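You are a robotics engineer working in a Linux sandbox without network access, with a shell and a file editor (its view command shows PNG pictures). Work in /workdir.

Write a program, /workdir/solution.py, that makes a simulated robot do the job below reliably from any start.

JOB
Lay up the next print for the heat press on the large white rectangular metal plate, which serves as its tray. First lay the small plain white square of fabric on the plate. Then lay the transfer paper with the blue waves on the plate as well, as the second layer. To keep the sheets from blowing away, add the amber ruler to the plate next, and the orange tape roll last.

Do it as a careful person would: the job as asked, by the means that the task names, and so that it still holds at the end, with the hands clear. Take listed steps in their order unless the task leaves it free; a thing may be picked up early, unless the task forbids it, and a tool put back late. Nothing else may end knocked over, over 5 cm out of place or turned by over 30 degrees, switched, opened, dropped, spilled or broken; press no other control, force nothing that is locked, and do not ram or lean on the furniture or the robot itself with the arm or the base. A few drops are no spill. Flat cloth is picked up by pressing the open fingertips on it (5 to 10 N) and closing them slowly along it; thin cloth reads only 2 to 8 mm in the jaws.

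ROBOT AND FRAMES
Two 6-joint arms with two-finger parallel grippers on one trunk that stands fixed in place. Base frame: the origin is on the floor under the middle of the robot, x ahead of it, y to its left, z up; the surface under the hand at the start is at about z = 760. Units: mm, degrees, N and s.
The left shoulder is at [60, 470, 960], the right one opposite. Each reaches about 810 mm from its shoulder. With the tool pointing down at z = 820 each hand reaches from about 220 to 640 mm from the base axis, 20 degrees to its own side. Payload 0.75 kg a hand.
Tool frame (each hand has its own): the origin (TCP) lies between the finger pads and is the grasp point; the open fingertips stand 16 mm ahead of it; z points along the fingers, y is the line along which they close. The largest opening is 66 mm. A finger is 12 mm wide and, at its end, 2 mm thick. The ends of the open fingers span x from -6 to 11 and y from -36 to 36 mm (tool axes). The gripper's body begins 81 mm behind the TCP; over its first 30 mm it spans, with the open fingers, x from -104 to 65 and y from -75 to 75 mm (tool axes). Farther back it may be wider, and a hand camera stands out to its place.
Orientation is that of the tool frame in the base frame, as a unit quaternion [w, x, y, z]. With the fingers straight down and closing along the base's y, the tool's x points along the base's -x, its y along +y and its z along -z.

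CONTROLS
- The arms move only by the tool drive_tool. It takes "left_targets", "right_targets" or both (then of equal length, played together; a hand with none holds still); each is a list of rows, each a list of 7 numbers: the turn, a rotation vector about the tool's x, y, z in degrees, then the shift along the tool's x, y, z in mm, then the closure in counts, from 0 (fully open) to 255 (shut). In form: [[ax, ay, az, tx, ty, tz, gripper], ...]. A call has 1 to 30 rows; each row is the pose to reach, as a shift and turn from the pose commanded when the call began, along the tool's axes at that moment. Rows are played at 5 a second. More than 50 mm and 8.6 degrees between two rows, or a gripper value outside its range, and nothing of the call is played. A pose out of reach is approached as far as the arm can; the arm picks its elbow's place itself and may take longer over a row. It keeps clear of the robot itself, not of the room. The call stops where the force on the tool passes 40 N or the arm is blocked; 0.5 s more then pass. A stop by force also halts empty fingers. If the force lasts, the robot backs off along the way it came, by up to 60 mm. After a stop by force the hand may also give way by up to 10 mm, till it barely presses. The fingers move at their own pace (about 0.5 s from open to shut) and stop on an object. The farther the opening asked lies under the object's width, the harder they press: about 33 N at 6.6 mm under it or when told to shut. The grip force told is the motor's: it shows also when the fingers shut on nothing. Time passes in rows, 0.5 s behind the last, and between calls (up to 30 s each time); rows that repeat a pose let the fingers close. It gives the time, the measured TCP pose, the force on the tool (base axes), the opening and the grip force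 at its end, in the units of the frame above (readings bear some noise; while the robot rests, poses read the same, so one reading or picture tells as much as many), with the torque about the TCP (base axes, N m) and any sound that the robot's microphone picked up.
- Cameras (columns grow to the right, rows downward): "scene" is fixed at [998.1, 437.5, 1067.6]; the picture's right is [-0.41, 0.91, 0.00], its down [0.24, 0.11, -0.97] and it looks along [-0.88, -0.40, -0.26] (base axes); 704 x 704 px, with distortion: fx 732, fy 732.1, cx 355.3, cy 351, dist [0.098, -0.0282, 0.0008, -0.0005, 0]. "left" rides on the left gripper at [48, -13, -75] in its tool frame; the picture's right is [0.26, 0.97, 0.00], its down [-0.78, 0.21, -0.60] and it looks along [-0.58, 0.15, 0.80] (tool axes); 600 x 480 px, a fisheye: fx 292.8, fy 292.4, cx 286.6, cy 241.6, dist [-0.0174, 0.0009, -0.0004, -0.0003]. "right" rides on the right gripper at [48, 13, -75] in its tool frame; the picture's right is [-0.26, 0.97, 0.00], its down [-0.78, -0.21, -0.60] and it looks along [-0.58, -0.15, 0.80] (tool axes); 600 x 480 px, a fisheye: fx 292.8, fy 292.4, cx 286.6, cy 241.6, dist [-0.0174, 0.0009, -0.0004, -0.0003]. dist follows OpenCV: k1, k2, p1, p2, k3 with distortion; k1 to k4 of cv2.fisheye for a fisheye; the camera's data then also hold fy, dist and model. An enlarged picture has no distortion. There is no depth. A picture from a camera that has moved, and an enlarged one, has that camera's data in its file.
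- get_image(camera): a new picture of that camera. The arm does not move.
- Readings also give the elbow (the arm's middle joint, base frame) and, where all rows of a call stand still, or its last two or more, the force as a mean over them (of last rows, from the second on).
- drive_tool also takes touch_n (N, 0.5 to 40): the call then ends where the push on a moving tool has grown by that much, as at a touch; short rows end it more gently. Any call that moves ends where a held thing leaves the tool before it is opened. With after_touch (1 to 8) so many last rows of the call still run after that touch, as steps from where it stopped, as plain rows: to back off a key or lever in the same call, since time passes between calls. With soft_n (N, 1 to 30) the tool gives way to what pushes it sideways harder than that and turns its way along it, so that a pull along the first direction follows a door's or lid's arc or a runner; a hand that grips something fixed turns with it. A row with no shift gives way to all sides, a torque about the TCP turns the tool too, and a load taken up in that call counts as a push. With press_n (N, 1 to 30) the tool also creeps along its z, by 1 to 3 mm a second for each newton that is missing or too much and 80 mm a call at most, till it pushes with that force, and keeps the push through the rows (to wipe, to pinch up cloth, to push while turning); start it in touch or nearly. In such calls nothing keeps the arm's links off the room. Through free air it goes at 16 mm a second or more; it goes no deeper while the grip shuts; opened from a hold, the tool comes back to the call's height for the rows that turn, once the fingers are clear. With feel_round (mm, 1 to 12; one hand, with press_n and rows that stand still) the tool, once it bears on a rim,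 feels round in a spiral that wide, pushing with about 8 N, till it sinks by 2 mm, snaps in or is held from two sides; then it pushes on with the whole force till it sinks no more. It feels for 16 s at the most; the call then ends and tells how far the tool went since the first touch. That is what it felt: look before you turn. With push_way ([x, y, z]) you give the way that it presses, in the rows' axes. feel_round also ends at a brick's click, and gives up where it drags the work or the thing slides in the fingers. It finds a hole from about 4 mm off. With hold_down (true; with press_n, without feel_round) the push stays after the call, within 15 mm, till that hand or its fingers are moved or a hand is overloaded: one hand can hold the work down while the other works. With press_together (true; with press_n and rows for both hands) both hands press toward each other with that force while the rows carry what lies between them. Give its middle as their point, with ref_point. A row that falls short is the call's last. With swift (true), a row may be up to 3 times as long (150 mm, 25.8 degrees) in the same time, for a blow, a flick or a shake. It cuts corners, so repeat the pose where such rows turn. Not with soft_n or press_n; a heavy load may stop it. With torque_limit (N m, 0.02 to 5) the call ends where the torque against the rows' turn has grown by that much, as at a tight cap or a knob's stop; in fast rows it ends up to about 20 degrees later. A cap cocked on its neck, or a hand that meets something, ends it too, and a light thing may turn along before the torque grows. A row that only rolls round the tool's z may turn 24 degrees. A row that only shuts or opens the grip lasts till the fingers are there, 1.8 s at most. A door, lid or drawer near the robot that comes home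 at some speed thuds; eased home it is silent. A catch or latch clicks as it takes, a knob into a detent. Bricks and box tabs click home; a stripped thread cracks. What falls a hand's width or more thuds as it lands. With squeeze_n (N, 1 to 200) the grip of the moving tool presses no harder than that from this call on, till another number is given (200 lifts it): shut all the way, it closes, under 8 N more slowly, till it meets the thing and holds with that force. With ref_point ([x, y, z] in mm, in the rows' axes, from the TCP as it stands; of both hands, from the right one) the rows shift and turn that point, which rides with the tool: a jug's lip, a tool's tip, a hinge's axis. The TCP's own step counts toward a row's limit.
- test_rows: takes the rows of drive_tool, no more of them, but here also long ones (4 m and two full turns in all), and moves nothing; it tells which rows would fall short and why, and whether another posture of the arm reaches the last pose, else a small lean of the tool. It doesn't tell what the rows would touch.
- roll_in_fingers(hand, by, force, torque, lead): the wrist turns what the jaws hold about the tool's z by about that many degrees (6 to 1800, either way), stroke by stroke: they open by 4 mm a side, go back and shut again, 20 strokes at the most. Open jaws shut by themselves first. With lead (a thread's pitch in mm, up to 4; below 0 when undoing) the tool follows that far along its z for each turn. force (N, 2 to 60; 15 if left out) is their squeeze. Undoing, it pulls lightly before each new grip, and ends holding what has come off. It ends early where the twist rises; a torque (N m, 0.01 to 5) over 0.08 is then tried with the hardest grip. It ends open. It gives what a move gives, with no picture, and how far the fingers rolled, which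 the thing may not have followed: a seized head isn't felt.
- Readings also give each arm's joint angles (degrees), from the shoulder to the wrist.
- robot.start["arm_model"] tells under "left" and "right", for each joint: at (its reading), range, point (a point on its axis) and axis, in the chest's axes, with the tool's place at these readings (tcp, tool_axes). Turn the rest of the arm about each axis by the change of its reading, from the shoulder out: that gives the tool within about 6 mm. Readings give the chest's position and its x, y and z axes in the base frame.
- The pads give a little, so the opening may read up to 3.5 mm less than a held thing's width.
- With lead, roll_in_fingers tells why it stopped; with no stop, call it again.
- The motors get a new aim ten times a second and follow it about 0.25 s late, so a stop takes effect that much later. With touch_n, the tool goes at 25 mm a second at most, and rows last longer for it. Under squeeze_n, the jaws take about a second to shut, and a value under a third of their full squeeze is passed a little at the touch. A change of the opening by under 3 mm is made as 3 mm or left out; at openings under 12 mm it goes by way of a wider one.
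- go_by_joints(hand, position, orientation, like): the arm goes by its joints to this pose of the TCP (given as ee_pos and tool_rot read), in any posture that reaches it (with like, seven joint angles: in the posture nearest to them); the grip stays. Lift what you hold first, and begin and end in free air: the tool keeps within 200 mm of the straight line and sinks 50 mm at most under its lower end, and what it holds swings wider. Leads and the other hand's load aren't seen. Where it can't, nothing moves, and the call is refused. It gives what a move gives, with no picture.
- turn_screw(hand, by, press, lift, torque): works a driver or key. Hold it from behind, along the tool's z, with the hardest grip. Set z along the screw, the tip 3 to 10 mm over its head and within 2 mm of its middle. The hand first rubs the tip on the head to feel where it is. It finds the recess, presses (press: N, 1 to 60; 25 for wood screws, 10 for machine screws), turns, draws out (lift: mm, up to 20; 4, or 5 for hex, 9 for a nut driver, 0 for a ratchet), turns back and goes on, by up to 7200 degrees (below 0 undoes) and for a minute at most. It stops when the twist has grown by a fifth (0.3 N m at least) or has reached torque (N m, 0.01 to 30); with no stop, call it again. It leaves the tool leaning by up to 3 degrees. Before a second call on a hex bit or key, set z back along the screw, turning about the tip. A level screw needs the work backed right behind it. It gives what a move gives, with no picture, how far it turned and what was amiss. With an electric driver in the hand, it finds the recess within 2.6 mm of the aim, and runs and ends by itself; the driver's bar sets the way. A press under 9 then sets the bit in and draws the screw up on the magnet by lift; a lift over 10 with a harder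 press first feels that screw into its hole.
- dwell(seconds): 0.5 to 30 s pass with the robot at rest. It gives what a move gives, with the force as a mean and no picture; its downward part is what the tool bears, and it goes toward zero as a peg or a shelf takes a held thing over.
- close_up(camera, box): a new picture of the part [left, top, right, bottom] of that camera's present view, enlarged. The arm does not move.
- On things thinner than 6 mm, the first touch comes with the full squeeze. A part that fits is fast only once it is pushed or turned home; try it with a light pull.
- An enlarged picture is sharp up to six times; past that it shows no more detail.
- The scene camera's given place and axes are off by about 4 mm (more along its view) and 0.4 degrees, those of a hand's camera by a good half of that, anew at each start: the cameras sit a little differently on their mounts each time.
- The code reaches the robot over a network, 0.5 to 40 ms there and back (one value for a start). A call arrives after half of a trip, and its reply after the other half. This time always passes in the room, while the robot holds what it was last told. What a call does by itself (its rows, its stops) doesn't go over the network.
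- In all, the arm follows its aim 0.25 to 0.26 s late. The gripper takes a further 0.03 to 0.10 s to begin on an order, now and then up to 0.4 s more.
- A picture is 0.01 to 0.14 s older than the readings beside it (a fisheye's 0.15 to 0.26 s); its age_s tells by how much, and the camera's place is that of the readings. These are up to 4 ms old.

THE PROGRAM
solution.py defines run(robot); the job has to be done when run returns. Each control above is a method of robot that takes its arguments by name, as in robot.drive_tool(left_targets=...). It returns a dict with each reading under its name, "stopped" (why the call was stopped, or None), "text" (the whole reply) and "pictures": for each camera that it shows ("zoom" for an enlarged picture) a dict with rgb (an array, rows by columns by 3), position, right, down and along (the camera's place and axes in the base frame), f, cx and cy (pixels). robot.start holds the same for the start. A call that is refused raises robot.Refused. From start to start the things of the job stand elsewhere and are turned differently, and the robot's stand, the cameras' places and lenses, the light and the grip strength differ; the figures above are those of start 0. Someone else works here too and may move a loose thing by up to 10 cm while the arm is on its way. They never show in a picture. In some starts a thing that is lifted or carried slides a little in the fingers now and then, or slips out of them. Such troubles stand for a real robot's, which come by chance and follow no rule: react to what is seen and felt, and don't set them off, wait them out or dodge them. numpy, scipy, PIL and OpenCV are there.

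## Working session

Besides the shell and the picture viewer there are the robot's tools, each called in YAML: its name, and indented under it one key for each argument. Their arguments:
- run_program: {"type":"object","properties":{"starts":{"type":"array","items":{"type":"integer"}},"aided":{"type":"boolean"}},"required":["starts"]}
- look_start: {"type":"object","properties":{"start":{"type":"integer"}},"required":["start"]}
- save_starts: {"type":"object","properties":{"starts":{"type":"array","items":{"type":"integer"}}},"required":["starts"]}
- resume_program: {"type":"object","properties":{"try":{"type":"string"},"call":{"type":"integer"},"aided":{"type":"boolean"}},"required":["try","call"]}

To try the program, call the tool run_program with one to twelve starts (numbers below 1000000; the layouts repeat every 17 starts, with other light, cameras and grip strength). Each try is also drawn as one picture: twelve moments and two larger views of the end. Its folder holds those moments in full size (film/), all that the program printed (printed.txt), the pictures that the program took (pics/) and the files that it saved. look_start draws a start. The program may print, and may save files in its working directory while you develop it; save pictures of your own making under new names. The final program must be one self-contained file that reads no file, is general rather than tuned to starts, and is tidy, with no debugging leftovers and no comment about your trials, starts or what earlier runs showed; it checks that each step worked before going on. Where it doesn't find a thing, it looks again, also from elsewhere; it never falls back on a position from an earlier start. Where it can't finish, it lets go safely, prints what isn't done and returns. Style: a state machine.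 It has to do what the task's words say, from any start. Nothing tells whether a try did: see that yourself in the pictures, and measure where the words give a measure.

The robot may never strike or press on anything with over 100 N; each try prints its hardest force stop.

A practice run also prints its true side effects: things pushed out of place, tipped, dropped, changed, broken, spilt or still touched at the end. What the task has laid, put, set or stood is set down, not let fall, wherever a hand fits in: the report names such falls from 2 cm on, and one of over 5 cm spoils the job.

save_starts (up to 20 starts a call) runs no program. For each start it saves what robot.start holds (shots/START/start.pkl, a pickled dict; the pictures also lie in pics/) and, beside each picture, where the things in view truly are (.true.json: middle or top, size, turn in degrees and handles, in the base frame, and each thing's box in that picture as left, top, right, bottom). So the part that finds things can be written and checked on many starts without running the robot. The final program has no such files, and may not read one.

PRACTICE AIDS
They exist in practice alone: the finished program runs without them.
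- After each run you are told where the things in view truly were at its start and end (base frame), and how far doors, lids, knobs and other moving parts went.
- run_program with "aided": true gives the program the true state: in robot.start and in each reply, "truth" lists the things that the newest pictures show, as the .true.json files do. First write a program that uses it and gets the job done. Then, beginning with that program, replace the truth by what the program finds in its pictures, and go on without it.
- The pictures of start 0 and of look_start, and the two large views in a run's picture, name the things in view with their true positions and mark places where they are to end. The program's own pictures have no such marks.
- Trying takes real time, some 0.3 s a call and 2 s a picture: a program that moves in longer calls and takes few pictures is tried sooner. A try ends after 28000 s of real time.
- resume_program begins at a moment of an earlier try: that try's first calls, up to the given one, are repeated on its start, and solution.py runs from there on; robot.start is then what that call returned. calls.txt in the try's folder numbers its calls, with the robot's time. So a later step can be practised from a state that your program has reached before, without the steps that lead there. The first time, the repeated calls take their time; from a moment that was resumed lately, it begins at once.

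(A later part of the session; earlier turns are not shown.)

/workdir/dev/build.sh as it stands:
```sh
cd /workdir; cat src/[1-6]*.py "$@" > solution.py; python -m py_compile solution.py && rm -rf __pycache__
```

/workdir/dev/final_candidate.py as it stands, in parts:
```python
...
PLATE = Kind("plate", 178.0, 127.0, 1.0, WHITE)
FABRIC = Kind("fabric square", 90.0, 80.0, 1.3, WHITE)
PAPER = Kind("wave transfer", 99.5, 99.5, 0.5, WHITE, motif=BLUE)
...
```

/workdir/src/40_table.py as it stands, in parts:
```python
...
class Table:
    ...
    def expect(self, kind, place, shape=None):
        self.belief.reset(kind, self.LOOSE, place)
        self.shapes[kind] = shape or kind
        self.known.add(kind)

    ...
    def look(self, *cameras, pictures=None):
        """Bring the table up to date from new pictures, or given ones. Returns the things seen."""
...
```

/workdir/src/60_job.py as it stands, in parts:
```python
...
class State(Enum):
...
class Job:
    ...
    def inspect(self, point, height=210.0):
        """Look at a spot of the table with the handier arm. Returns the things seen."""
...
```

```bash
cd /workdir && cat src/60_job.py; cat dev/wrap.py
```

```text
# ---------------------------------------------------------------- the job

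class State(Enum):
    SURVEY = auto()
    PLAN = auto()
    APPROACH = auto()
    RECALIBRATE = auto()
    DRAG = auto()
    GRASP = auto()
    CARRY = auto()
    LAY = auto()
    RECOVER = auto()
    CHECK = auto()
    FINISH = auto()
    DONE = auto()


TRAVEL = 95.0                   # fingertip height that clears everything on the table
RELEASE = {FABRIC: 6.0, PAPER: 6.0, RULER: 6.0, TAPE: 9.0}      # fingertip height for letting go on the plate
HELD_WIDTH = {FABRIC: (0.4, 12.0), PAPER: (0.4, 10.0), RULER: (22.0, 33.0), TAPE: (3.5, 14.0)}
PINCH_FORCE = 8.0
MOST_TRIES, MOST_DRAGS = 12, 4                                  # for each thing
SPOTS = [np.array([x, y]) for x in (320.0, 500.0) for y in (-150.0, 100.0, 330.0, 540.0)]


class Job:
    def __init__(self, robot):
        self.robot = robot
        belief = Belief()
        self.arms = {side: Arm(robot, side, belief) for side in ("left", "right")}
        self.table = Table(robot, belief, self.arms)
        self.planner = Planner(self.table)
        self.task = None                            # the plan being worked through
        self.busy = None                            # the arm that is out over the table
        self.sound = 0                              # how many layers, from the bottom, lie as they should
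        self.tries, self.drags, self.misses = Counter(), Counter(), Counter()

    def run(self):
        state = State.SURVEY
        while state is not State.DONE:
            try:
                state = getattr(self, state.name.lower())()
            except self.robot.Refused as refusal:
                print(f"A call was refused in {state.name}: {refusal}")
                state = {State.FINISH: State.DONE}.get(state, State.FINISH)
        missing = LAYERS[self.sound:]
        print("Not done: " + ", ".join(kind.name for kind in missing) if missing else "The print is laid up.")

    # -- getting about

    @staticmethod
    def rise(arm):
        return arm.move(arm.pose.at(TRAVEL), pace=20.0) if arm.pose.height < TRAVEL - 15.0 else None

    def park(self, arm):
        pose = Pose(330.0, 40.0 + 440.0 * arm.sign, 220.0, -15.0 * arm.sign, 5.0)
        if not arm.near(pose, 30.0, 10.0):
            self.rise(arm)
            arm.move(pose, pace=45.0)

    def travel(self, arm, pose):
        """Take an empty hand to a pose high over the table, with the other one out of its way."""
        for other in self.arms.values():
            if other is not arm:
                self.park(other)
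        self.busy = arm
        return self.rise(arm) or arm.move(pose, pace=45.0)

    def inspect(self, point, height=210.0):
        """Look at a spot of the table with the handier arm. Returns the things seen."""
        def distance(arm):
            return np.linalg.norm(point - arm.shoulder[:2]) - 120.0 * (arm is self.busy)

        for arm in sorted(self.arms.values(), key=distance):
            pose = lookout(arm, point, height)
            if pose:
                self.rise(arm)
                arm.opening = FULL_OPEN
                self.travel(arm, pose)
                return self.table.look(arm.side)
        return self.table.look("scene")

    def seek(self, kind):
        """Look for a thing: first where it was, then ever farther from there."""
        table = self.table
        if kind not in table.known:
            table.look("scene")
        last = table.place(kind)[:2]
        spots = sorted(SPOTS, key=lambda spot: np.linalg.norm(spot - last))
        for count, spot in enumerate([last] + spots + [spot + (70.0, -110.0) for spot in spots]):
            if kind in table.known:
                break
            self.inspect(spot)
            if kind not in table.known and self.tries[kind]:
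                table.locate_roughly(kind, 130.0 + 30.0 * count)
        return kind in table.known

    @staticmethod
    def holds(arm):
        low, high = HELD_WIDTH.get(arm.load, (0.0, 0.0))
        return low < arm.width < high

    def let_go(self, arm):
        """Open the fingers a little and draw them up, clear of what they held."""
        pose = arm.pose
        if arm.load:
            self.table.expect(arm.load, arm.grip.place_held(pose))
        if arm.load is PAPER and self.holds(arm):
            # The finger that stands on the paper keeps its place, or it would push the sheets along.
            outward = pose.xy - self.table.place(PAPER)[:2]
            outward *= 14.0 / np.linalg.norm(outward)
            arm.follow([pose.shifted(share * outward) for share in np.linspace(0.0, 1.0, 7)[1:]], opening=30.0)
        elif arm.opening == 0.0:
            arm.set_fingers(arm.width + (30.0 if arm.load in SHEETS else 14.0))
        arm.load = None
        if pose.height < 30.0:
            arm.move(arm.pose.backed(45.0), pace=10.0)

    def lies_well(self, kind):
        """Whether, by the latest picture of the plate, a thing lies on it as it should."""
        table = self.table
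        if kind is FABRIC:
            # White on white does not show: let go over the plate, it lies there if none of it is seen beside it.
            return kind in table.laid or (kind not in table.known and PLATE.depth(table.on_plate(kind)[:2]) > 0.0)
        if kind is PAPER:
            spot = table.print_on_plate()
            return spot is not None and (PLATE.depth(spot) > 35.0 or not table.locate_roughly(kind))
        return kind in table.known and table.overhang(kind) < 8.0 and abs(table.on_plate(kind)[1]) < 42.0

    # -- states

    def survey(self):
        table = self.table
        table.look("scene", "right", "left", pictures=self.robot.start["pictures"])
        for kind in (PLATE, *reversed(LAYERS)):
            self.seek(kind)
        for group in ((RULER, TAPE), SHEETS):
            middle = np.mean([table.place(kind)[:2] for kind in (PLATE, PLATE, *group)], axis=0)
            self.inspect(middle + (60.0, 0.0))
        return State.PLAN

    def plan(self):
        """Choose the next errand: lay the next thing, or clear the way to one that has slid off its place."""
        if self.sound == len(LAYERS):
            return State.FINISH
        laid = self.table.laid
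        errand, kind = (Errand.SET_ASIDE, laid[-1]) if len(laid) > self.sound else (Errand.LAY, LAYERS[self.sound])
        if self.tries[kind] >= MOST_TRIES or not (self.seek(PLATE) and self.seek(kind)):
            return State.FINISH
        self.tries[kind] += 1
        self.task = self.planner.plan(errand, kind, self.drags[kind] < MOST_DRAGS)
        return State.APPROACH if self.task else State.FINISH

    def approach(self):
        """Come down on the thing in stages, and look again at each."""
        task, table = self.task, self.table
        arm, kind, planned = task.arm, task.kind, task.pick(table)
        self.rise(arm)
        arm.opening = task.grip.opening
        if self.travel(arm, planned.at(TRAVEL)):
            return State.RECOVER
        low = table.base(kind) + kind.thickness + 10.0
        # A folded or tilted thing matches no outline, so after a recalibration its rough place has to do.
        sure = self.misses[kind] >= 2
        for stage in range(7):
            sure = kind in table.look(arm.side) or sure
            pick = task.pick(table)
            if kind not in table.known or np.linalg.norm(pick.xy - planned.xy) > 20.0 or (stage and not sure):
                break
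            if stage % 2 == 0 and stage and np.linalg.norm(pick.backed(arm.pose.height).xy - arm.pose.xy) < 6.0:
                return State.DRAG if task.errand is Errand.DRAG else State.GRASP
            height, within = (low, (2.5, 0.5)) if stage % 2 else (40.0, None)
            if arm.move(pick.backed(height), pace=15.0, within=within):
                return State.RECOVER
        self.misses[kind] += 1
        return State.PLAN if self.misses[kind] % 2 else State.RECALIBRATE

    def recalibrate(self):
        """The hand keeps missing the thing: learn its errors anew, from higher up."""
        self.task.arm.forget_errors()
        self.table.look("scene")
        self.inspect(self.table.place(self.task.kind)[:2])
        return State.PLAN

    def drag(self):
        task, table = self.task, self.table
        arm, kind = task.arm, task.kind
        self.drags[kind] += 1
        if arm.move(task.pick(table).backed(kind.thickness + 4.0), pace=6.0) or arm.press(3.0):
            return State.RECOVER
        arm.press(3.0, rows=24, slide=task.put(table).xy - arm.pose.xy)
        table.expect(kind, task.grip.place_held(arm.pose), table.shapes[kind])
        arm.ease()
        self.let_go(arm)
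        return State.CHECK

    def grasp(self):
        task, table = self.task, self.table
        arm, kind, pick = task.arm, task.kind, task.pick(table)
        base = min(table.base(kind), STACK_HEIGHT + 1.0)
        if arm.move(pick.backed(base + 4.0), pace=6.0):
            return State.RECOVER
        if kind in SHEETS:
            arm.press(PINCH_FORCE)
            for _ in range(4):
                miss = pick.roll - arm.pose.roll
                if abs(miss) < 0.15:
                    break
                arm.press(PINCH_FORCE, rows=2, roll=miss)
            for _ in range(3):
                if not arm.press(PINCH_FORCE, 0.0):
                    break
        elif base:
            # On the sheets the fingers close without bearing down, so as not to pinch them up too.
            if kind is RULER:
                arm.press(1.0)
                arm.ease()
            arm.set_fingers(0.0)
        else:
            arm.press(2.0)
            arm.press(2.0, 0.0, rows=4)
        arm.ease()
        arm.load, arm.grip = kind, task.grip
        if kind is PAPER:
            table.creases.add(round(bearing(task.grip.held)) % 360)
        if not self.holds(arm):
            return State.RECOVER
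        if not base and abs(arm.pose.height) < 7.0:
            arm.note_touch(0.0)
        if kind in table.laid:
            table.laid.remove(kind)
        # What lies close by an obstacle may reach under it, and is first lifted only a little.
        hemmed = kind not in SHEETS and table.clearance(rim_points(kind, table.place(kind), 20.0), KINDS) < 5.0
        if arm.move(arm.pose.at(10.0 if hemmed else task.hover(table).height), pace=12.0) or not self.holds(arm):
            return State.RECOVER
        table.look(arm.side)
        return State.CARRY

    def carry(self):
        table, arm = self.table, self.task.arm
        for _ in range(4):
            task = replace(self.task, grip=arm.grip)
            if strain(arm, task.put(table)) == math.inf:
                task = self.planner.best_berth(task)[1]
                if not task:
                    return State.RECOVER
            aim = task.hover(table)
            for pose in self.planner.route(task):
                if arm.move(pose, pace=18.0 if task.trailed else 25.0, curved=task.trailed) or not self.holds(arm):
                    return State.RECOVER
            if PLATE not in table.look(arm.side):
                table.look("scene")
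            self.task = task = replace(task, grip=arm.grip)
            if np.linalg.norm(task.hover(table).xy - aim.xy) < 10.0:
                break
        return State.LAY

    def lay(self):
        task, table = self.task, self.table
        arm, kind, put = task.arm, task.kind, task.put(table)
        release = RELEASE[kind] if task.errand is Errand.LAY else 3.0
        steps = [(task.hover(table).at(HANG[kind]), 12.0, None)] if kind in SHEETS and not task.trailed else []
        if kind is FABRIC:
            steps += [(task.trailing(table), 8.0, None), (put.backed(14.0), 8.0, (2.5, 0.8)),
                      (put.backed(release), 5.0, None)]
        else:
            height, within = (14.0, (2.5, 0.8)) if kind is PAPER else (release + 10.0, (1.5, 0.5))
            steps += [(put.backed(height), 8.0, within), (put.backed(release), 5.0, (1.7, 0.8))]
        for pose, pace, within in steps:
            if arm.move(pose, pace=pace, within=within) or not self.holds(arm):
                return State.RECOVER
        table.look(arm.side)
        if kind is FABRIC:
            arm.press(2.0)
            arm.press(2.0, task.grip.opening + 4.0, rows=6)
            arm.ease()
        self.let_go(arm)
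        return State.CHECK

    def recover(self):
        """A step has failed: set down what is still held, and get the hand clear."""
        arm = self.task.arm
        if self.holds(arm) and arm.pose.height > 15.0:
            arm.move(arm.pose.at(12.0), pace=8.0)
        self.let_go(arm)
        return State.CHECK

    def check(self):
        """See where the thing last handled has come to lie, and that those under it are still in place."""
        table, kind = self.table, self.task.kind
        if kind in SHEETS:
            table.known.discard(kind)
        spots = [PLATE] if PLATE.depth(table.on_plate(kind)[:2]) > 0.0 else [kind, PLATE]
        for spot in spots:
            self.inspect(table.place(spot)[:2], 170.0)
            for lost in {kind, *table.laid[len(SHEETS):]} - table.known:
                table.locate_roughly(lost)
        if LAYERS.index(kind) == len(table.laid) == self.sound and self.lies_well(kind):
            table.laid.append(kind)
            table.known.add(kind)
        faulty = (level for level, layer in enumerate(table.laid) if not self.lies_well(layer))
        self.sound = next(faulty, len(table.laid))
        if len(table.laid) == self.sound + 1:
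            table.known -= {table.laid.pop()} & set(SHEETS)
        return State.PLAN

    def finish(self):
        for arm in self.arms.values():
            if arm.load:
                self.recover()
            self.park(arm)
        return State.DONE


def run(robot):
    Job(robot).run()


# ---- dev logging
import pickle, os, traceback
START=0
NAMES={PLATE:'blank photo plate',FABRIC:'blank fabric patch',PAPER:'wave transfer',OTHER_PAPER:'flower transfer',RULER:'amber ruler',TAPE:'heat tape roll'}
PAL=np.array([[60,0,90],[0,0,0],[255,255,255],[0,120,255],[255,80,200],[255,150,0]],np.uint8)
OUT=open('out.txt','w',buffering=1); TRUTH={}; REC=[]; CALLS=[0]; JOB=[None]; STATE=['']
def say(*a): print('%3d'%CALLS[0],*a,file=OUT)
def fmt(p): return '(%.1f %.1f h%.1f y%.1f l%.1f r%.2f)'%(p.x,p.y,p.height,p.yaw,p.lean,p.roll)
def tplace(k):
    t=TRUTH[NAMES[k]]
    if 'own_corners' in t:
        c=np.array(t['own_corners']); return np.r_[c.mean(0)[:2],bearing(c[1]-c[0]+c[2]-c[3])]
    return np.r_[t['centre'][:2],t['yaw']+(90 if k is PLATE else 0)]
def tdesc(k):
    if NAMES[k] not in TRUTH: return '?'
    t=TRUTH[NAMES[k]]; p=tplace(k); pl=tplace(PLATE) if NAMES[PLATE] in TRUTH else np.zeros(3); o=to_own(p[:2],pl)
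    s='%s at %.0f %.0f y%.0f onplate %.0f %.0f y%.0f'%(k.name[:3],*p,*o,wrap(p[2]-pl[2],90))
    if 'own_corners' in t: s+=' open %.2f top %.0f cz %s'%(t['lies_open'],t['top_z']-760,[int(c[2]-760) for c in t['own_corners']])
    else: s+=' z %s tilt %s'%([int(z-760) for z in t['foot_top_z']],t.get('tilt'))
    return s
def short(k):
    s=tdesc(k); return s[:4]+s[s.find('onplate')+8:]
FOL=[]
_old=Arm.follow
def _follow(a,poses,**k):
    b,sl=a.angles,a.slack.copy(); goal=[]; inv=a.inverse
    def spy(*x): r=inv(*x); goal.append(r-off); return r
    off=a.belief[a.side,'offsets'].copy(); a.inverse=spy
    r=_old(a,poses,**k); del a.inverse
    FOL.append(dict(call=CALLS[0],side=a.side,before=b,slack0=sl,goals=np.array(goal),after=a.angles,slack1=a.slack.copy(),stop=r,play=a.play(poses[-1].tcp),h=poses[-1].height,dh=a.pose.height-poses[-1].height,stretch=a.stretch(poses[-1])))
    return r
Arm.follow=_follow
class Proxy:
    def __init__(s,r):
        s.r=r; s.start=r.start; s.Refused=r.Refused; s.note(r.start)
    def note(s,rep):
        for t in rep.get('truth') or []: TRUTH[t['name']]=t
        return rep
    def __getattr__(s,n):
        def f(**k):
            CALLS[0]+=1; rep=s.note(getattr(s.r,n)(**k))
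            if rep['stopped']: say('   STOP',rep['stopped'][:110])
            return rep
        return f
def hook(cls,name,after):
    old=getattr(cls,name)
    def new(self,*a,**k):
        r=old(self,*a,**k); after(self,r,*a,**k); return r
    setattr(cls,name,new)
def _mv(a,r,goal,**k):
    p=a.pose; say('   move',a.side[0],fmt(goal),'err %.1f %.1f h%.1f y%.1f r%.2f w%.1f'%(p.x-goal.x,p.y-goal.y,p.height-goal.height,wrap(p.yaw-goal.yaw),p.roll-goal.roll,a.width))
def _pr(n): return lambda a,r,*x,**k: say('  ',n,np.round(x,1).tolist(),{q:np.round(v,2).tolist() for q,v in k.items()},fmt(a.pose),'w',a.width,'ff',a.read('finger_force'),'F',a.read('force'))
def _st(t,seen,v):
    camera,picture=v.name,v.picture; im=(picture['rgb']*.75+PAL[v.classes]*.25).astype(np.uint8)
    for k in t.known:
        for u in v.project(raised(to_base(k.outline()[0],t.place(k)),k.thickness)):
            if abs(u).max()<2000: cv2.circle(im,(int(round(u[0])),int(round(u[1]))),1,(0,255,0) if k in seen else (255,0,0),-1)
    cv2.imwrite('v%03d_%s.jpg'%(CALLS[0],camera),im[...,::-1])
    a=t.arms.get(camera); REC.append(('c%d'%CALLS[0],camera,{k:x for k,x in a.reading.items() if k not in('pictures','arm_model')} if a else None,picture,list(TRUTH.values())))
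    say('   look',camera[0],' '.join('%s%s'%(k.name[:3],np.round(t.place(k)[:2]-tplace(k)[:2]).astype(int).tolist() if NAMES[k] in TRUTH else '') for k in seen),'| unk',[k.name[:3] for k in KINDS if k not in t.known],fmt(a.pose) if a else '')
    j=JOB[0]
    if j and j.task and TRUTH and a:
        if a.load:
            k=a.load; e=t.place(PLATE)[:2]-tplace(PLATE)[:2]; h=a.grip.place_held(a.pose)
            say('      H',tdesc(k),'| held err',np.round(h[:2]-e-tplace(k)[:2]).astype(int).tolist(),'y%.0f'%wrap(h[2]-tplace(k)[2],90),'grip',np.round(a.grip.held).tolist(),round(a.grip.yaw))
        elif j.task.kind not in seen and j.task.kind not in t.laid and STATE[0]!='CHECK': say('      L',tdesc(j.task.kind))
hook(Arm,'move',_mv); hook(Arm,'press',_pr('press')); hook(Arm,'set_fingers',_pr('fingers')); hook(Arm,'note_touch',_pr('touch')); hook(Table,'study',_st)
for _s in State:
    if _s is not State.DONE:
        def _f(j,r,_s=_s):
            STATE[0]=r.name
            if _s is State.CHECK and TRUTH:
                k=j.task.kind; t=j.table
                say('      T',' | '.join(short(q) for q in LAYERS[:LAYERS.index(k)+1][-3:]),'=> sound',j.sound,'' if k in t.laid else 'known %s %s %dx%d'%(k in t.known,np.round(t.on_plate(k)).tolist(),t.shapes[k].length,t.shapes[k].width))
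            p=j.task; say(_s.name,'->',r.name,'%s %s %s grip %s y%d o%d lean %d/%d berth %s tw %d/%d st %d/%d cost %.1f'%(p.errand.name,p.kind.name,p.arm.side+' T'*p.trailed,np.round(p.grip.taken).tolist(),p.grip.yaw,p.grip.opening,p.pick_lean,p.put_lean,np.round(p.berth).tolist(),p.arm.twist(p.pick(j.table)),p.arm.twist(p.put(j.table)),p.arm.stretch(p.pick(j.table)),p.arm.stretch(p.put(j.table)),j.planner.pick_cost(p)+j.planner.berth_cost(p)+j.planner.put_cost(p)) if r is State.APPROACH else '')
        hook(Job,_s.name.lower(),_f)
_fit=View.fit
def _gfit(v,kind,place,cov,base):
    m=_fit(v,kind,place,cov,base); chi=m.change[:6]@np.linalg.solve(cov[:6,:6],m.change[:6])
    if chi>10:
        v.MOST_SURPRISE=1e9; u=_fit(v,kind,place,cov,base); del v.MOST_SURPRISE
        if u.quality>0.7 and u.support>0.2: say('      GATE' if chi>=View.MOST_SURPRISE else '      gate',v.name[0],kind.name[:3],'held' if v.arm and v.arm.load is kind else 'fresh' if cov[6,6]>200 else 'track','chi %.0f q %.2f s %.2f'%(chi,u.quality,u.support),'h%.0f'%v.arm.pose.height if v.arm else '',STATE[0])
    return m
View.fit=_gfit
def run(robot):
    global START; START=int(abs(robot.start['left_ee_pos'][0]*10+robot.start['right_ee_pos'][1]*10))
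    px=Proxy(robot); JOB[0]=j=Job(px)
    try: j.run()
    except Exception: traceback.print_exc(file=OUT); raise
    finally:
        pickle.dump((dict(robot.start),REC),open('log.pkl','wb')); pickle.dump(FOL,open('fol.pkl','wb')); cv2.imwrite('clutter.png',(j.table.clutter*40+100).astype(np.uint8))
    if TRUTH:
        say('END',tdesc(PLATE)[:22],' | '.join(short(k) for k in LAYERS))
    for h in j.arms: say(h,np.round(j.table.belief[h,'offsets'],1),np.round(j.table.belief[h,'mount'],2))
```

```bash
cd /workdir && sh dev/build.sh dev/wrap.py && cat dev/s.sh && tail -3 solution.py
```

```text
# s.sh RUN [pattern]: compact view of all starts of a run
for d in $(ls -d runs/$1_start* | sort -V); do echo "== $d $(tail -n1 $d/printed.txt | cut -c1-100)"; grep -E "${2:-STOP|RECOVER|END|Error| L }" $d/out.txt | cut -c1-${3:-260}; done
    if TRUTH:
        say('END',tdesc(PLATE)[:22],' | '.join(short(k) for k in LAYERS))
    for h in j.arms: say(h,np.round(j.table.belief[h,'offsets'],1),np.round(j.table.belief[h,'mount'],2))
```

run_program:
  starts: [624]
  aided: true

```text
start 624: the program ran to its end; ended at 227 s after 119 calls; force stops 0; side effects: none; picture: runs/043_start624/film.png
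truly, at the start (base frame, mm): blank fabric patch middle [490.0, -90.0, 761.0], its own corners [[447.0, -48.0, 761.0], [453.0, -138.0, 761.0], [533.0, -132.0, 761.0], [527.0, -42.0, 761.0]], 100% lying open; blank photo plate middle [467.0, 55.0, 761.0], turned -77.0 degrees; wave transfer middle [370.0, -90.0, 760.0], its own corners [[325.0, -36.0, 760.0], [316.0, -136.0, 760.0], [415.0, -144.0, 760.0], [424.0, -45.0, 760.0]], 100% lying open; amber ruler middle [618.0, 220.0, 761.0], turned -90.0 degrees; heat tape roll middle [476.0, 234.0, 766.0], turned -7.0 degrees; flower transfer middle [620.0, 470.0, 760.0], its own corners [[565.0, 514.0, 760.0], [576.0, 415.0, 760.0], [675.0, 425.0, 760.0], [665.0, 525.0, 760.0]], 100% lying open; lint roller middle [721.0, 110.0, 786.0], turned -86.0 degrees; sticky roll middle [724.0, 56.0, 786.0], turned to 0.0 degrees (shut 0.0, open 360.0)
truly, at the end (base frame, mm): blank fabric patch middle [471.0, 52.0, 762.0], its own corners [[416.0, 75.0, 762.0], [455.0, -6.0, 762.0], [527.0, 30.0, 762.0], [487.0, 110.0, 762.0]], 100% lying open; blank photo plate middle [467.0, 55.0, 761.0], turned -77.0 degrees; wave transfer middle [464.0, 56.0, 764.0], its own corners [[432.0, -2.0, 761.0], [522.0, 20.0, 762.0], [500.0, 116.0, 763.0], [404.0, 91.0, 763.0]], 100% lying open; amber ruler middle [462.0, 61.0, 765.0], turned 11.0 degrees; heat tape roll middle [472.0, 42.0, 775.0], turned -51.0 degrees; flower transfer middle [620.0, 470.0, 760.0], its own corners [[565.0, 514.0, 760.0], [576.0, 415.0, 760.0], [675.0, 425.0, 760.0], [665.0, 525.0, 760.0]], 100% lying open
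truly, parts that move: sticky roll turns from 0 (shut) to 360 (open) degrees: 0 at the start, 0 to 0 on the way, 0 at the end
The print is laid up.
```

```bash
cd /workdir && grep -E "STOP|->|END| T | H " runs/043_start624/out.txt | cut -c1-230
```

```text
  5 SURVEY -> PLAN 
  5 PLAN -> APPROACH LAY fabric square right T grip [-23.0, 0.0] y90 o28 lean 25/40 berth [0.0, 0.0, 282.0] tw -45/-34 st 524/558 cost 13.3
 12 APPROACH -> GRASP 
 21       H fab at 496 -76 y-84 onplate -1 -134 y-7 open 0.71 top 41 cz [27, 1, 1, 23] | held err [-1, -1] y-1 grip [-18.0, 0.0] 90
 21 GRASP -> CARRY 
 23       H fab at 479 14 y-53 onplate 3 -42 y24 open 0.72 top 46 cz [18, 1, 2, 30] | held err [-6, -4] y-13 grip [-18.0, 0.0] 90
 23 CARRY -> LAY 
 27       H fab at 469 51 y-57 onplate 1 -4 y20 open 0.80 top 27 cz [2, 2, 2, 10] | held err [-7, 2] y-8 grip [-18.0, 0.0] 90
 31 LAY -> CHECK 
 34       T fab 3 -4 y13 open 1.00 top 5 cz [2, 2, 2, 2] => sound 1 
 34 CHECK -> PLAN 
 34 PLAN -> APPROACH LAY wave transfer left grip [-42.0, 0.0] y270 o44 lean 20/30 berth [0.0, 0.0, 90.0] tw -35/68 st 556/559 cost 5.3
 41 APPROACH -> GRASP 
 49       H wav at 354 -96 y-95 onplate -145 -122 y-18 open 0.78 top 93 cz [76, 87, 39, 31] | held err [4, 3] y-0 grip [-25.0, 0.0] 270
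 49 GRASP -> CARRY 
 52       H wav at 468 68 y12 onplate 4 12 y-1 open 0.76 top 93 cz [65, 91, 40, 23] | held err [-5, 3] y1 grip [-25.0, 0.0] 270
 53 CARRY -> LAY 
 57       H wav at 465 54 y13 onplate -2 -0 y-0 open 0.94 top 27 cz [1, 24, 3, 3] | held err [-2, 0] y0 grip [-25.0, 0.0] 270
 59 LAY -> CHECK 
 62       T fab 3 -4 y13 open 1.00 top 3 cz [2, 2, 2, 2] | wav -3 1 y1 open 1.00 top 15 cz [3, 3, 3, 2] => sound 2 
 62 CHECK -> PLAN 
 62 PLAN -> APPROACH LAY ruler left grip [-20.0, 0.0] y0 o48 lean 25/25 berth [0.0, 25.0, 0.0] tw -76/66 st 586/513 cost 12.5
 70 APPROACH -> GRASP 
 76       H rul at 621 219 y-91 onplate 187 125 y-14 z [43, 47] tilt 1 | held err [2, 0] y-0 grip [-20.0, 1.0] 1
 76 GRASP -> CARRY 
 79       H rul at 442 74 y13 onplate -20 24 y0 z [37, 49] tilt 3 | held err [1, -1] y-2 grip [-20.0, 1.0] 2
 79 CARRY -> LAY 
 82       H rul at 459 79 y15 onplate -2 25 y2 z [1, 12] tilt 3 | held err [1, -1] y-2 grip [-20.0, 1.0] 2
 84 LAY -> CHECK 
 87       T fab 3 -4 y13 open 1.00 top 3 cz [2, 2, 2, 2] | wav -3 1 y1 open 1.00 top 15 cz [3, 4, 3, 3] | rul -2 25 y2 z [3, 6] tilt 0 => sound 3 
 87 CHECK -> PLAN 
 87 PLAN -> APPROACH LAY tape roll left grip [-21.0, -36.0] y330 o32 lean 10/10 berth [0.0, -12.0, 300.0] tw 5/-30 st 454/546 cost 0.6
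 91 APPROACH -> PLAN 
 95 PLAN -> APPROACH LAY tape roll left grip [-21.0, -36.0] y330 o32 lean 10/10 berth [0.0, -12.0, 300.0] tw 0/-30 st 539/546 cost 0.6
101 APPROACH -> GRASP 
107       H tap at 570 226 y-2 onplate 139 143 y-15 z [43, 57] tilt 1 | held err [2, 1] y2 grip [-16.0, -38.0] 330
107 GRASP -> CARRY 
109       H tap at 469 51 y-50 onplate 1 -4 y27 z [41, 54] tilt 1 | held err [0, 1] y2 grip [-16.0, -38.0] 330
110 CARRY -> LAY 
113       H tap at 471 43 y-49 onplate 1 -13 y28 z [10, 22] tilt 0 | held err [0, 0] y2 grip [-17.0, -38.0] 330
115 LAY -> CHECK 
118       T wav -2 2 y1 open 1.00 top 15 cz [1, 2, 3, 3] | rul -4 7 y-2 z [3, 7] tilt 1 | tap 2 -14 y26 z [3, 26] tilt 5 => sound 4 
118 CHECK -> PLAN 
118 PLAN -> FINISH 
119 FINISH -> DONE 
119 END pla at 467 55 y13 onpl fab 4 -4 y13 open 1.00 top 2 cz [2, 2, 2, 2] | wav -2 2 y1 open 1.00 top 15 cz [1, 2, 3, 3] | rul -4 7 y-2 z [3, 7] tilt 1 | tap 2 -14 y26 z [3, 26] tilt 5
```

View /workdir/runs/043_start624/film.png

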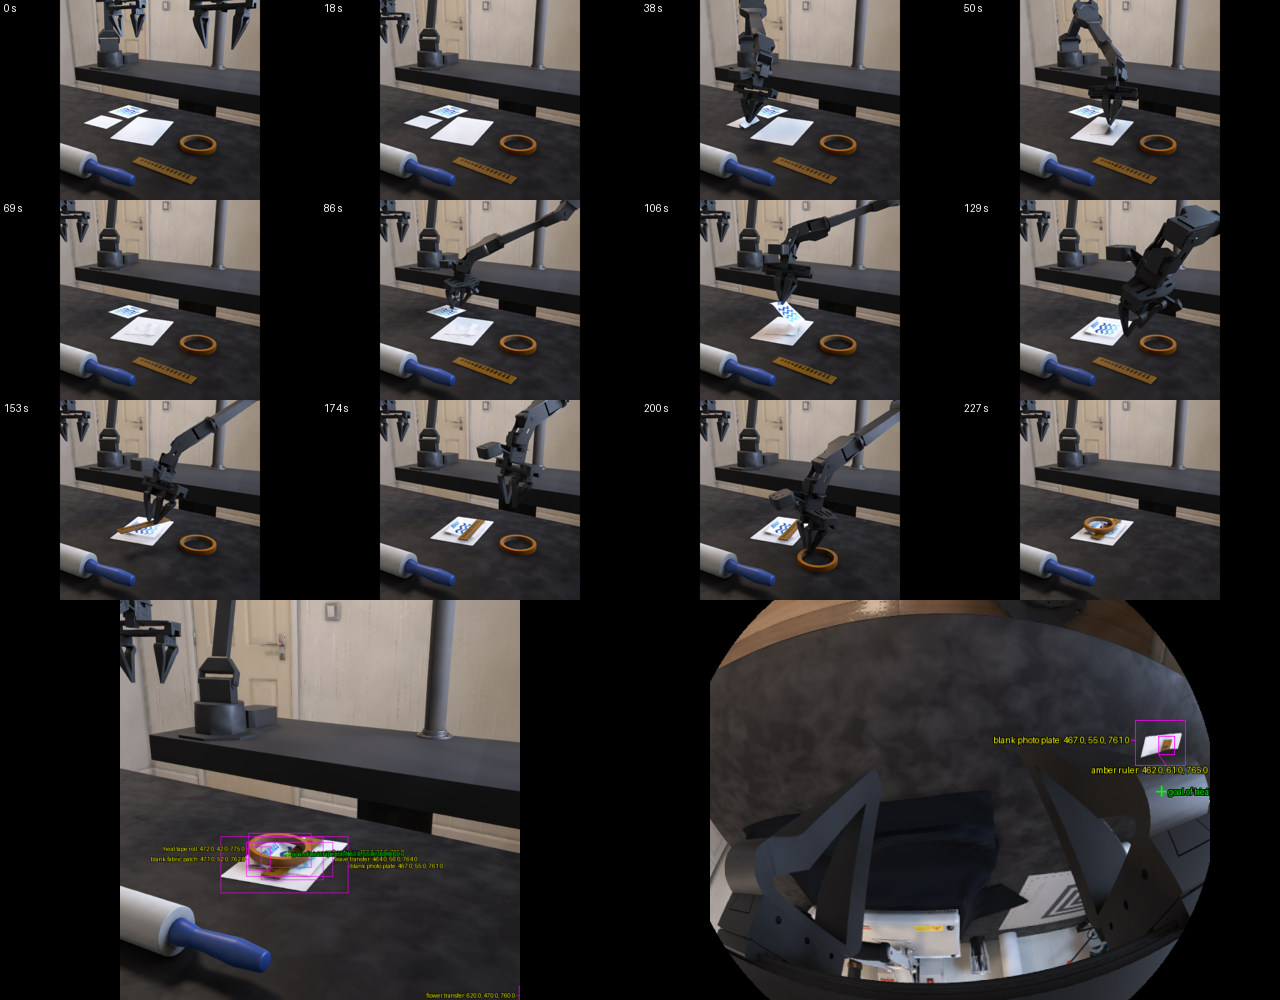

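```bash
cd /workdir && sed -n '/^107 GRASP/,$p' runs/043_start624/out.txt | cut -c1-220; ls runs/043_start624/*.jpg | tail -8; cat dev/vp.py; for r in 040; do sh dev/s.sh $r "END" 230; done
```

```text
107 GRASP -> CARRY 
108    move l (439.2 33.7 h40.0 y642.4 l10.0 r0.00) err 0.8 2.1 h0.1 y-0.2 r0.41 w8.7
109    look l rul[10, -2] | unk ['pla'] (439.6 35.8 h40.9 y-77.8 l9.7 r0.38)
109       H tap at 469 51 y-50 onplate 1 -4 y27 z [41, 54] tilt 1 | held err [0, 1] y2 grip [-16.0, -38.0] 330
110    look s rul[9, -2] pla[10, -3] | unk [] 
110 CARRY -> LAY 
111    move l (440.1 30.0 h19.0 y642.6 l10.0 r0.00) err 0.4 -0.2 h-1.6 y0.1 r0.12 w8.8
112    move l (440.5 28.2 h9.0 y642.6 l10.0 r0.00) err 1.0 -0.3 h0.3 y0.1 r0.26 w8.8
113    look l pla[10, -3] rul[10, -2] | unk [] (441.6 26.9 h8.7 y-77.5 l10.1 r0.18)
113       H tap at 471 43 y-49 onplate 1 -13 y28 z [10, 22] tilt 0 | held err [0, 0] y2 grip [-17.0, -38.0] 330
114    fingers [22.8] {} (441.9 25.9 h7.6 y-77.3 l10.3 r0.22) w 22.8 ff 0.0 F [-5.1, 8.0, 2.8]
115    move l (440.1 33.9 h45.0 y-77.3 l10.3 r0.22) err -0.9 -0.7 h2.3 y-0.3 r-0.19 w22.8
115 LAY -> CHECK 
116    move l (439.1 33.1 h95.0 y-77.6 l10.6 r0.03) err -0.0 0.7 h2.6 y0.0 r-0.04 w22.8
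117    move l (452.1 67.5 h170.0 y-31.5 l12.0 r0.00) err 0.9 1.8 h3.3 y0.0 r0.22 w66.0
118    look l pla[10, -3] oth[14, -2] rul[10, -2] tap[11, -4] | unk [] (452.7 69.4 h173.5 y-31.5 l12.3 r0.30)
118       T wav -2 2 y1 open 1.00 top 15 cz [1, 2, 3, 3] | rul -4 7 y-2 z [3, 7] tilt 1 | tap 2 -14 y26 z [3, 26] tilt 5 => sound 4 
118 CHECK -> PLAN 
118 PLAN -> FINISH 
119    move l (330.0 480.0 h220.0 y-15.0 l5.0 r0.00) err -1.7 -1.5 h-2.0 y-0.2 r-0.81 w66.0
119 FINISH -> DONE 
119 END pla at 467 55 y13 onpl fab 4 -4 y13 open 1.00 top 2 cz [2, 2, 2, 2] | wav -2 2 y1 open 1.00 top 15 cz [1, 2, 3, 3] | rul -4 7 y-2 z [3, 7] tilt 1 | tap 2 -14 y26 z [3, 26] tilt 5
119 left [ 1.1  0.5 -0.5 -2.5 -3.3 -0.9] [-0.57  2.6  -1.65 -0.17  0.13 -0.02]
119 right [-1.6  0.3 -0.2  3.4 -0.3  2.2] [-0.38 -0.9  -6.04  0.03 -0.16  0.03]
runs/043_start624/v097_left.jpg
runs/043_start624/v099_left.jpg
runs/043_start624/v101_left.jpg
runs/043_start624/v107_left.jpg
runs/043_start624/v109_left.jpg
runs/043_start624/v110_scene.jpg
runs/043_start624/v113_left.jpg
runs/043_start624/v118_left.jpg
# vp.py cols run:start:call[:x0,y0,x1,y1] ... montage of logged pictures
import sys,pickle,cv2,numpy as np
cols=int(sys.argv[1]); ims=[]; L={}
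for a in sys.argv[2:]:
    p=a.split(':'); f=f'runs/{p[0]}_start{p[1]}/log.pkl'
    if f not in L: L[f]=pickle.load(open(f,'rb'))[1]
    im=[r for r in L[f] if int(r[0][1:])<=int(p[2])][-1][3]['rgb']
    if len(p)>3: x0,y0,x1,y1=map(int,p[3].split(',')); im=im[y0:y1,x0:x1]
    im=cv2.resize(im,(450,360),interpolation=cv2.INTER_CUBIC); cv2.putText(im,':'.join(p[:3]),(4,14),0,.45,(255,255,0)); ims.append(im)
while len(ims)%cols: ims.append(ims[0]*0)
cv2.imwrite('dev/m.png',np.vstack([np.hstack(ims[i:i+cols]) for i in range(0,len(ims),cols)])[...,::-1])
== runs/040_start614 The print is laid up.
120 END pla at 512 50 y0 onpla fab 2 10 y25 open 1.00 top 3 cz [2, 2, 2, 3] | wav -6 1 y10 open 0.99 top 16 cz [1, 1, 3, 2] | rul -2 26 y-1 z [3, 8] tilt 3 | tap 0 -11 y4 z [6, 23] tilt 3
== runs/040_start616 The print is laid up.
112 END pla at 339 19 y211 onp fab -6 -8 y16 open 1.00 top 4 cz [2, 2, 2, 4] | wav -0 -0 y2 open 1.00 top 15 cz [3, 3, 3, 1] | rul 2 -21 y0 z [3, 6] tilt 1 | tap -1 12 y-26 z [5, 26] tilt 4
== runs/040_start619 The print is laid up.
115 END pla at 385 150 y164 on fab -16 -10 y21 open 1.00 top 4 cz [2, 2, 2, 2] | wav -1 3 y5 open 0.98 top 15 cz [1, 2, 3, 2] | rul 2 -23 y0 z [3, 7] tilt 2 | tap 1 13 y17 z [5, 25] tilt 4
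== runs/040_start620 The print is laid up.
120 END pla at 431 50 y0 onpla fab 5 2 y16 open 1.00 top 2 cz [2, 2, 2, 2] | wav -1 1 y5 open 1.00 top 15 cz [1, 1, 3, 3] | rul -3 25 y-1 z [3, 6] tilt 0 | tap -2 -12 y-41 z [5, 24] tilt 3
== runs/040_start621 The print is laid up.
112 END pla at 439 51 y171 onp fab -3 0 y24 open 1.00 top 3 cz [2, 2, 2, 2] | wav 4 0 y4 open 0.99 top 16 cz [1, 1, 3, 1] | rul 2 -25 y-1 z [3, 8] tilt 3 | tap 1 13 y-33 z [5, 25] tilt 3
== runs/040_start622 The print is laid up.
113 END pla at 447 50 y0 onpla fab 0 12 y23 open 1.00 top 3 cz [2, 2, 2, 2] | wav -2 -0 y-2 open 0.99 top 18 cz [1, 1, 2, 3] | rul -2 25 y-2 z [3, 8] tilt 4 | tap -1 -12 y-34 z [5, 25] tilt 4
== runs/040_start623 The print is laid up.
118 END pla at 426 43 y179 onp fab 1 -13 y9 open 1.00 top 3 cz [2, 2, 2, 2] | wav 0 -1 y5 open 1.00 top 14 cz [5, 8, 1, 1] | rul -0 23 y1 z [2, 8] tilt 5 | tap 0 -11 y33 z [4, 29] tilt 6
== runs/040_start624 Not done: ruler, tape roll
124 END pla at 467 55 y13 onpl fab 1 0 y13 open 1.00 top 3 cz [2, 2, 2, 2] | wav -5 0 y1 open 1.00 top 15 cz [4, 3, 3, 4] | rul 225 121 y-14 z [0, 3] tilt 0 | tap 49 172 y-20 z [0, 12] tilt 0
== runs/040_start625 The print is laid up.
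115 END pla at 383 147 y166 on fab 4 -4 y24 open 1.00 top 2 cz [2, 2, 2, 2] | wav -1 -5 y1 open 1.00 top 15 cz [1, 2, 2, 3] | rul 4 -16 y0 z [3, 6] tilt 0 | tap 4 13 y-39 z [4, 28] tilt 5
== runs/040_start626 The print is laid up.
116 END pla at 474 0 y0 onplat fab -13 8 y7 open 1.00 top 3 cz [2, 2, 2, 2] | wav -3 3 y4 open 0.96 top 17 cz [3, 3, 1, 1] | rul -2 26 y-2 z [3, 8] tilt 5 | tap 1 -10 y-17 z [5, 27] tilt 5
== runs/040_start627 The print is laid up.
114 END pla at 320 19 y252 onp fab 0 -8 y2 open 1.00 top 4 cz [2, 2, 2, 3] | wav 2 1 y-4 open 1.00 top 15 cz [1, 2, 3, 3] | rul -2 15 y1 z [3, 6] tilt 1 | tap -0 -15 y20 z [5, 25] tilt 4
```

```bash
cd /workdir && python dev/vp.py 2 043:624:87 043:624:109 043:624:113 043:624:118 && sed -n '/^ 84 LAY/,/^107 GRASP/p' runs/043_start624/out.txt | cut -c1-200
```

```text
 84 LAY -> CHECK 
 85    move l (431.0 66.8 h95.0 y14.3 l25.3 r-0.44) err -0.5 0.6 h0.5 y0.1 r-0.14 w40.8
 86    move l (452.0 68.0 h170.0 y-31.5 l12.0 r0.00) err -0.8 -1.2 h1.5 y-0.2 r0.09 w65.8
 87    look l pla[10, -2] oth[14, -2] rul[9, -3] tap[12, -1] | unk [] (450.8 66.7 h171.8 y-31.7 l12.1 r0.10)
 87       T fab 3 -4 y13 open 1.00 top 3 cz [2, 2, 2, 2] | wav -3 1 y1 open 1.00 top 15 cz [3, 4, 3, 3] | rul -2 25 y2 z [3, 6] tilt 0 => sound 3 
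 87 CHECK -> PLAN 
 87 PLAN -> APPROACH LAY tape roll left grip [-21.0, -36.0] y330 o32 lean 10/10 berth [0.0, -12.0, 300.0] tw 5/-30 st 454/546 cost 0.6
 88    move l (467.8 196.0 h95.0 y331.6 l10.0 r0.00) err 0.2 -0.1 h1.4 y-0.3 r-0.45 w31.8
 89    look l pla[10, -3] oth[14, -2] rul[9, -2] tap[12, -1] | unk [] (468.1 196.1 h96.5 y-28.7 l9.9 r-0.44)
 90    move l (461.6 199.4 h40.0 y331.3 l10.0 r0.00) err 0.8 -1.3 h0.5 y0.2 r-0.29 w31.8
 91    look l pla[10, -3] oth[14, -2] rul[9, -2] | unk ['tap'] (462.6 198.2 h40.3 y-28.4 l10.3 r-0.36)
 91       L tap at 573 228 y-7 onplate 142 145 y-20 z [0, 12] tilt 0
 91 APPROACH -> PLAN 
 92    look s pla[10, -3] rul[9, -2] | unk ['tap'] 
 93    move l (462.6 198.4 h95.0 y-28.4 l10.3 r-0.36) err -1.1 -0.4 h0.7 y-0.2 r0.40 w31.8
 94    move l (493.2 230.8 h210.0 y-20.3 l0.0 r0.00) err -1.3 -0.8 h-1.9 y-0.1 r-0.12 w65.8
 95    look l pla[10, -2] oth[13, -2] rul[10, -3] tap[12, -3] | unk [] (491.9 230.7 h208.5 y-20.4 l-0.1 r-0.07)
 95 PLAN -> APPROACH LAY tape roll left grip [-21.0, -36.0] y330 o32 lean 10/10 berth [0.0, -12.0, 300.0] tw 0/-30 st 539/546 cost 0.6
 96    move l (563.8 189.2 h95.0 y330.0 l10.0 r0.00) err 1.1 -0.8 h0.5 y0.1 r-0.31 w31.8
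 97    look l pla[10, -3] oth[14, -2] rul[10, -2] tap[12, -3] | unk [] (563.6 188.4 h95.1 y-29.8 l9.7 r-0.38)
 98    move l (557.5 192.6 h40.0 y329.9 l10.0 r0.00) err 3.4 -1.7 h1.0 y-0.2 r0.11 w31.8
 99    look l pla[10, -3] rul[10, -2] tap[11, -3] | unk [] (562.2 190.1 h41.4 y-30.3 l10.6 r0.10)
100    move l (559.9 191.2 h22.0 y329.9 l10.0 r0.00) err -1.1 0.6 h-2.8 y0.2 r-0.00 w31.8
101    look l rul[10, -2] tap[11, -3] | unk ['pla'] (558.9 191.8 h19.2 y-30.0 l9.7 r-0.03)
101 APPROACH -> GRASP 
102    move l (562.6 189.6 h4.0 y329.9 l10.0 r0.00) err -1.1 -0.1 h-1.6 y-0.1 r0.01 w31.8
103    press [2.0] {} (562.2 189.3 h-1.3 y-30.4 l9.9 r0.05) w 31.8 ff 0.1 F [-16.5, 10.4, 5.7]
104    press [2.0, 0.0] {'rows': 4} (563.0 187.1 h-1.2 y-30.5 l10.4 r0.06) w 8.8 ff 3.3 F [-6.6, 1.6, 7.2]
105    touch [0.0] {} (564.0 186.5 h0.2 y-30.2 l10.4 r-0.09) w 8.7 ff 3.5 F [-6.7, 4.3, -3.5]
106    move l (564.0 186.5 h40.0 y-30.2 l10.4 r-0.09) err 1.5 -0.6 h2.6 y-0.1 r-0.12 w8.7
107    look l rul[10, -2] | unk ['pla'] (565.6 186.1 h42.8 y-30.2 l10.8 r-0.24)
107       H tap at 570 226 y-2 onplate 139 143 y-15 z [43, 57] tilt 1 | held err [2, 1] y2 grip [-16.0, -38.0] 330
107 GRASP -> CARRY 
```

View /workdir/dev/m.png

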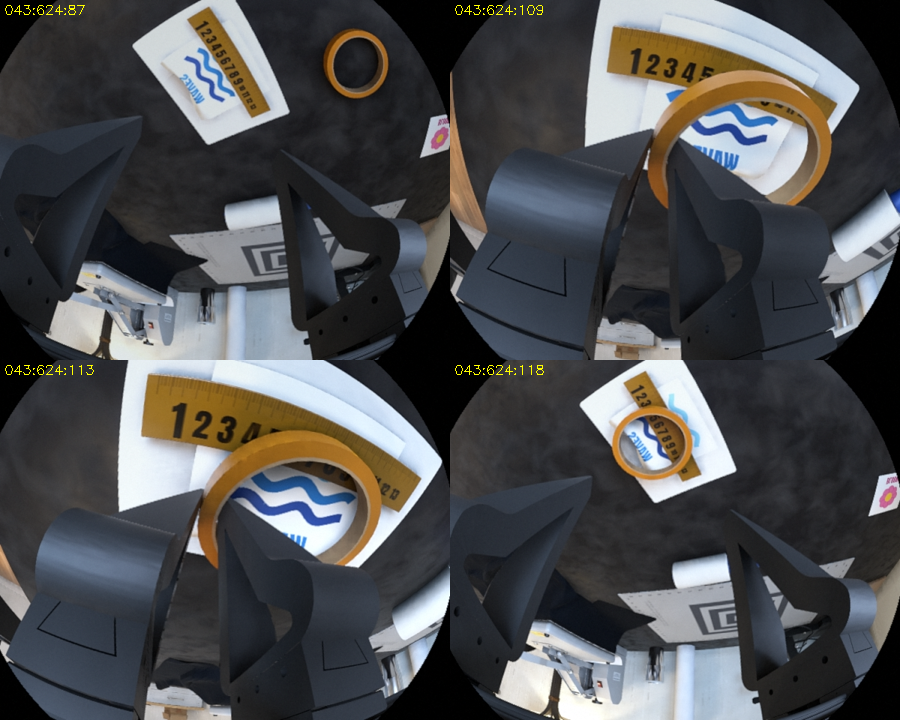

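```bash
cd /workdir && grep -E "STOP|->| L " runs/040_start624/out.txt | cut -c1-170 | sed -n '12,30p'; sed -n '60,76p' runs/040_start624/calls.txt | cut -c1-120; cat dev/dragb.py; ls dev
```

```text
 64 LAY -> CHECK 
 67 CHECK -> PLAN 
 67 PLAN -> APPROACH LAY ruler left grip [-20.0, 0.0] y0 o48 lean 25/25 berth [0.0, 25.0, 0.0] tw -76/66 st 586/513 cost 12.5
 71 APPROACH -> PLAN 
 71 PLAN -> APPROACH DRAG ruler left grip [-45.0, 0.0] y60 o14 lean 30/30 berth [605.0, 248.0, -91.0] tw -15/-16 st 559/470 cost 16.5
 79 APPROACH -> DRAG 
 84 DRAG -> CHECK 
 89 CHECK -> PLAN 
 89 PLAN -> APPROACH DRAG ruler left grip [-45.0, 0.0] y60 o14 lean 30/30 berth [606.0, 247.0, -91.0] tw -15/-16 st 560/471 cost 16.8
 96 APPROACH -> DRAG 
101 DRAG -> CHECK 
106 CHECK -> PLAN 
106 PLAN -> APPROACH DRAG ruler left grip [-45.0, 0.0] y60 o14 lean 30/30 berth [611.0, 245.0, -91.0] tw -15/-16 st 565/476 cost 17.9
113 APPROACH -> DRAG 
118 DRAG -> CHECK 
123 CHECK -> PLAN 
123 PLAN -> FINISH 
124 FINISH -> DONE 
60 115.5 s drive_tool
61 117.2 s drive_tool
62 117.2 s get_image
63 119.5 s drive_tool
64 122.2 s drive_tool
65 124.2 s drive_tool
66 128.1 s drive_tool
67 128.1 s get_image
68 134.0 s drive_tool
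69 134.0 s get_image
70 136.6 s drive_tool
71 136.6 s get_image
72 140.3 s drive_tool
73 144.4 s drive_tool
74 144.4 s get_image
75 147.1 s drive_tool
76 147.1 s get_image

# ---- bench: drag things out and in again
D=dict(n=0); SEQ=[(RULER,1),(RULER,-1),(RULER,1),(RULER,-1),(TAPE,1),(TAPE,-1),(PAPER,1),(PAPER,-1),(FABRIC,1),(FABRIC,-1)]
_press=Arm.press
def _p(a,*x,**k):
    r=_press(a,*x,**k)
    if 'slide' in k: D['end']=(a.pose,a.read('force'))
    return r
Arm.press=_p
def _plan(j):
    t=j.table; p=j.task
    if p:
        got=tplace(p.kind)-D['p0']; say('RES',p.kind.name[:3],p.arm.side[0],'lean',p.pick_lean,'st %d'%D['st'],'yaw',p.grip.yaw,'want',np.round(D['want']).tolist(),'got',np.round(got[:2]).tolist(),'y%d'%wrap(got[2],90),'lean %.0f'%D['end'][0].lean if 'end' in D else '',np.round(D['end'][1]).tolist() if 'end' in D else '',tdesc(p.kind).split('y')[-1][3:22] if p.kind in SHEETS else ''); D.pop('end',0)
    while D['n']<len(SEQ):
        k,way=SEQ[D['n']]; D['n']+=1
        if not j.seek(k): continue
        pl=t.place(k); home=j.planner.home() if k not in SHEETS else j.arms['right'].shoulder[:2]; b=bearing(pl[:2]-home)
        berths=[(*(pl[:2]+w*heading(b+v)),pl[2]) for w in (55.,) for v in (-60,-30,0,30,60)] if way>0 else None
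        j.task=j.planner.best_plan(Errand.DRAG,k,berths)[1]
        if j.task:
            D['p0']=tplace(k); D['want']=np.array(j.task.berth[:2])-pl[:2]; D['st']=j.task.arm.stretch(j.task.pick(t)); return State.APPROACH
    return State.DONE
Job.plan=_plan
an1.py
an2.py
an3.py
an4.py
an5.py
an6.py
an7.py
an8.py
bad1.py
bench.py
build.sh
cams.py
cl.py
dragb.py
drop.py
drop2.py
e1.py
e2.py
e3.py
e4.py
e5.py
e6.py
e7.py
e8.py
e9.py
ed.py
fc.py
fg.py
fh.py
final_candidate.py
fit0.py
fl.py
fl_rls.pkl
fl_srl.pkl
fr.py
fr2.py
geo.py
gl.py
gl2.py
hands_left.png
hands_right.png
lay.py
m.png
mc.py
mont.py
mp.py
ph.py
pl.py
plot.py
pw.py
roll.py
rp.py
s.sh
scenes0.png
scenes1.png
scenes2.png
sh.py
stat.py
stop1.py
stopn.py
summ.py
tb.py
tc.py
te.py
tf.py
tops.png
tops.py
tp.py
tv.py
var1.py
vp.py
wrap.py
xlib.py
xr.py
zm.py
```

```bash
cd /workdir && python - <<'E'
import pickle,json
s,rec=pickle.load(open('runs/040_start624/log.pkl','rb'))
am=json.loads(json.dumps(s['arm_model']))
open('dev/res1.py','w').write('''

# ---- resume with both sheets laid
AM=%r
_run=run
class R2:
    def __init__(s,r):
        s.r=r; s.Refused=r.Refused; s.start=dict(r.start); s.start.setdefault('arm_model',AM)
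        s.start['pictures']={c:r.get_image(camera=c)['pictures'][c] for c in ('scene','left','right')}
    def __getattr__(s,n): return getattr(s.r,n)
def _survey(j):
    t=j.table; t.look("scene","right","left",pictures=j.robot.start["pictures"])
    t.expect(PLATE,np.array([467.,55.,13.])); t.expect(FABRIC,np.array([467.,55.,116.])); t.expect(PAPER,np.array([467.,55.,103.]))
    t.laid=[FABRIC,PAPER]; j.sound=2; t.creases.add(180)
    for p in ((500.,140.),(560.,200.),(600.,160.)): j.inspect(np.array(p))
    return State.PLAN
Job.survey=_survey
def run(robot): _run(R2(robot))
'''%am)
E
sh dev/build.sh dev/wrap.py dev/res1.py
```

```text
(no output)
```

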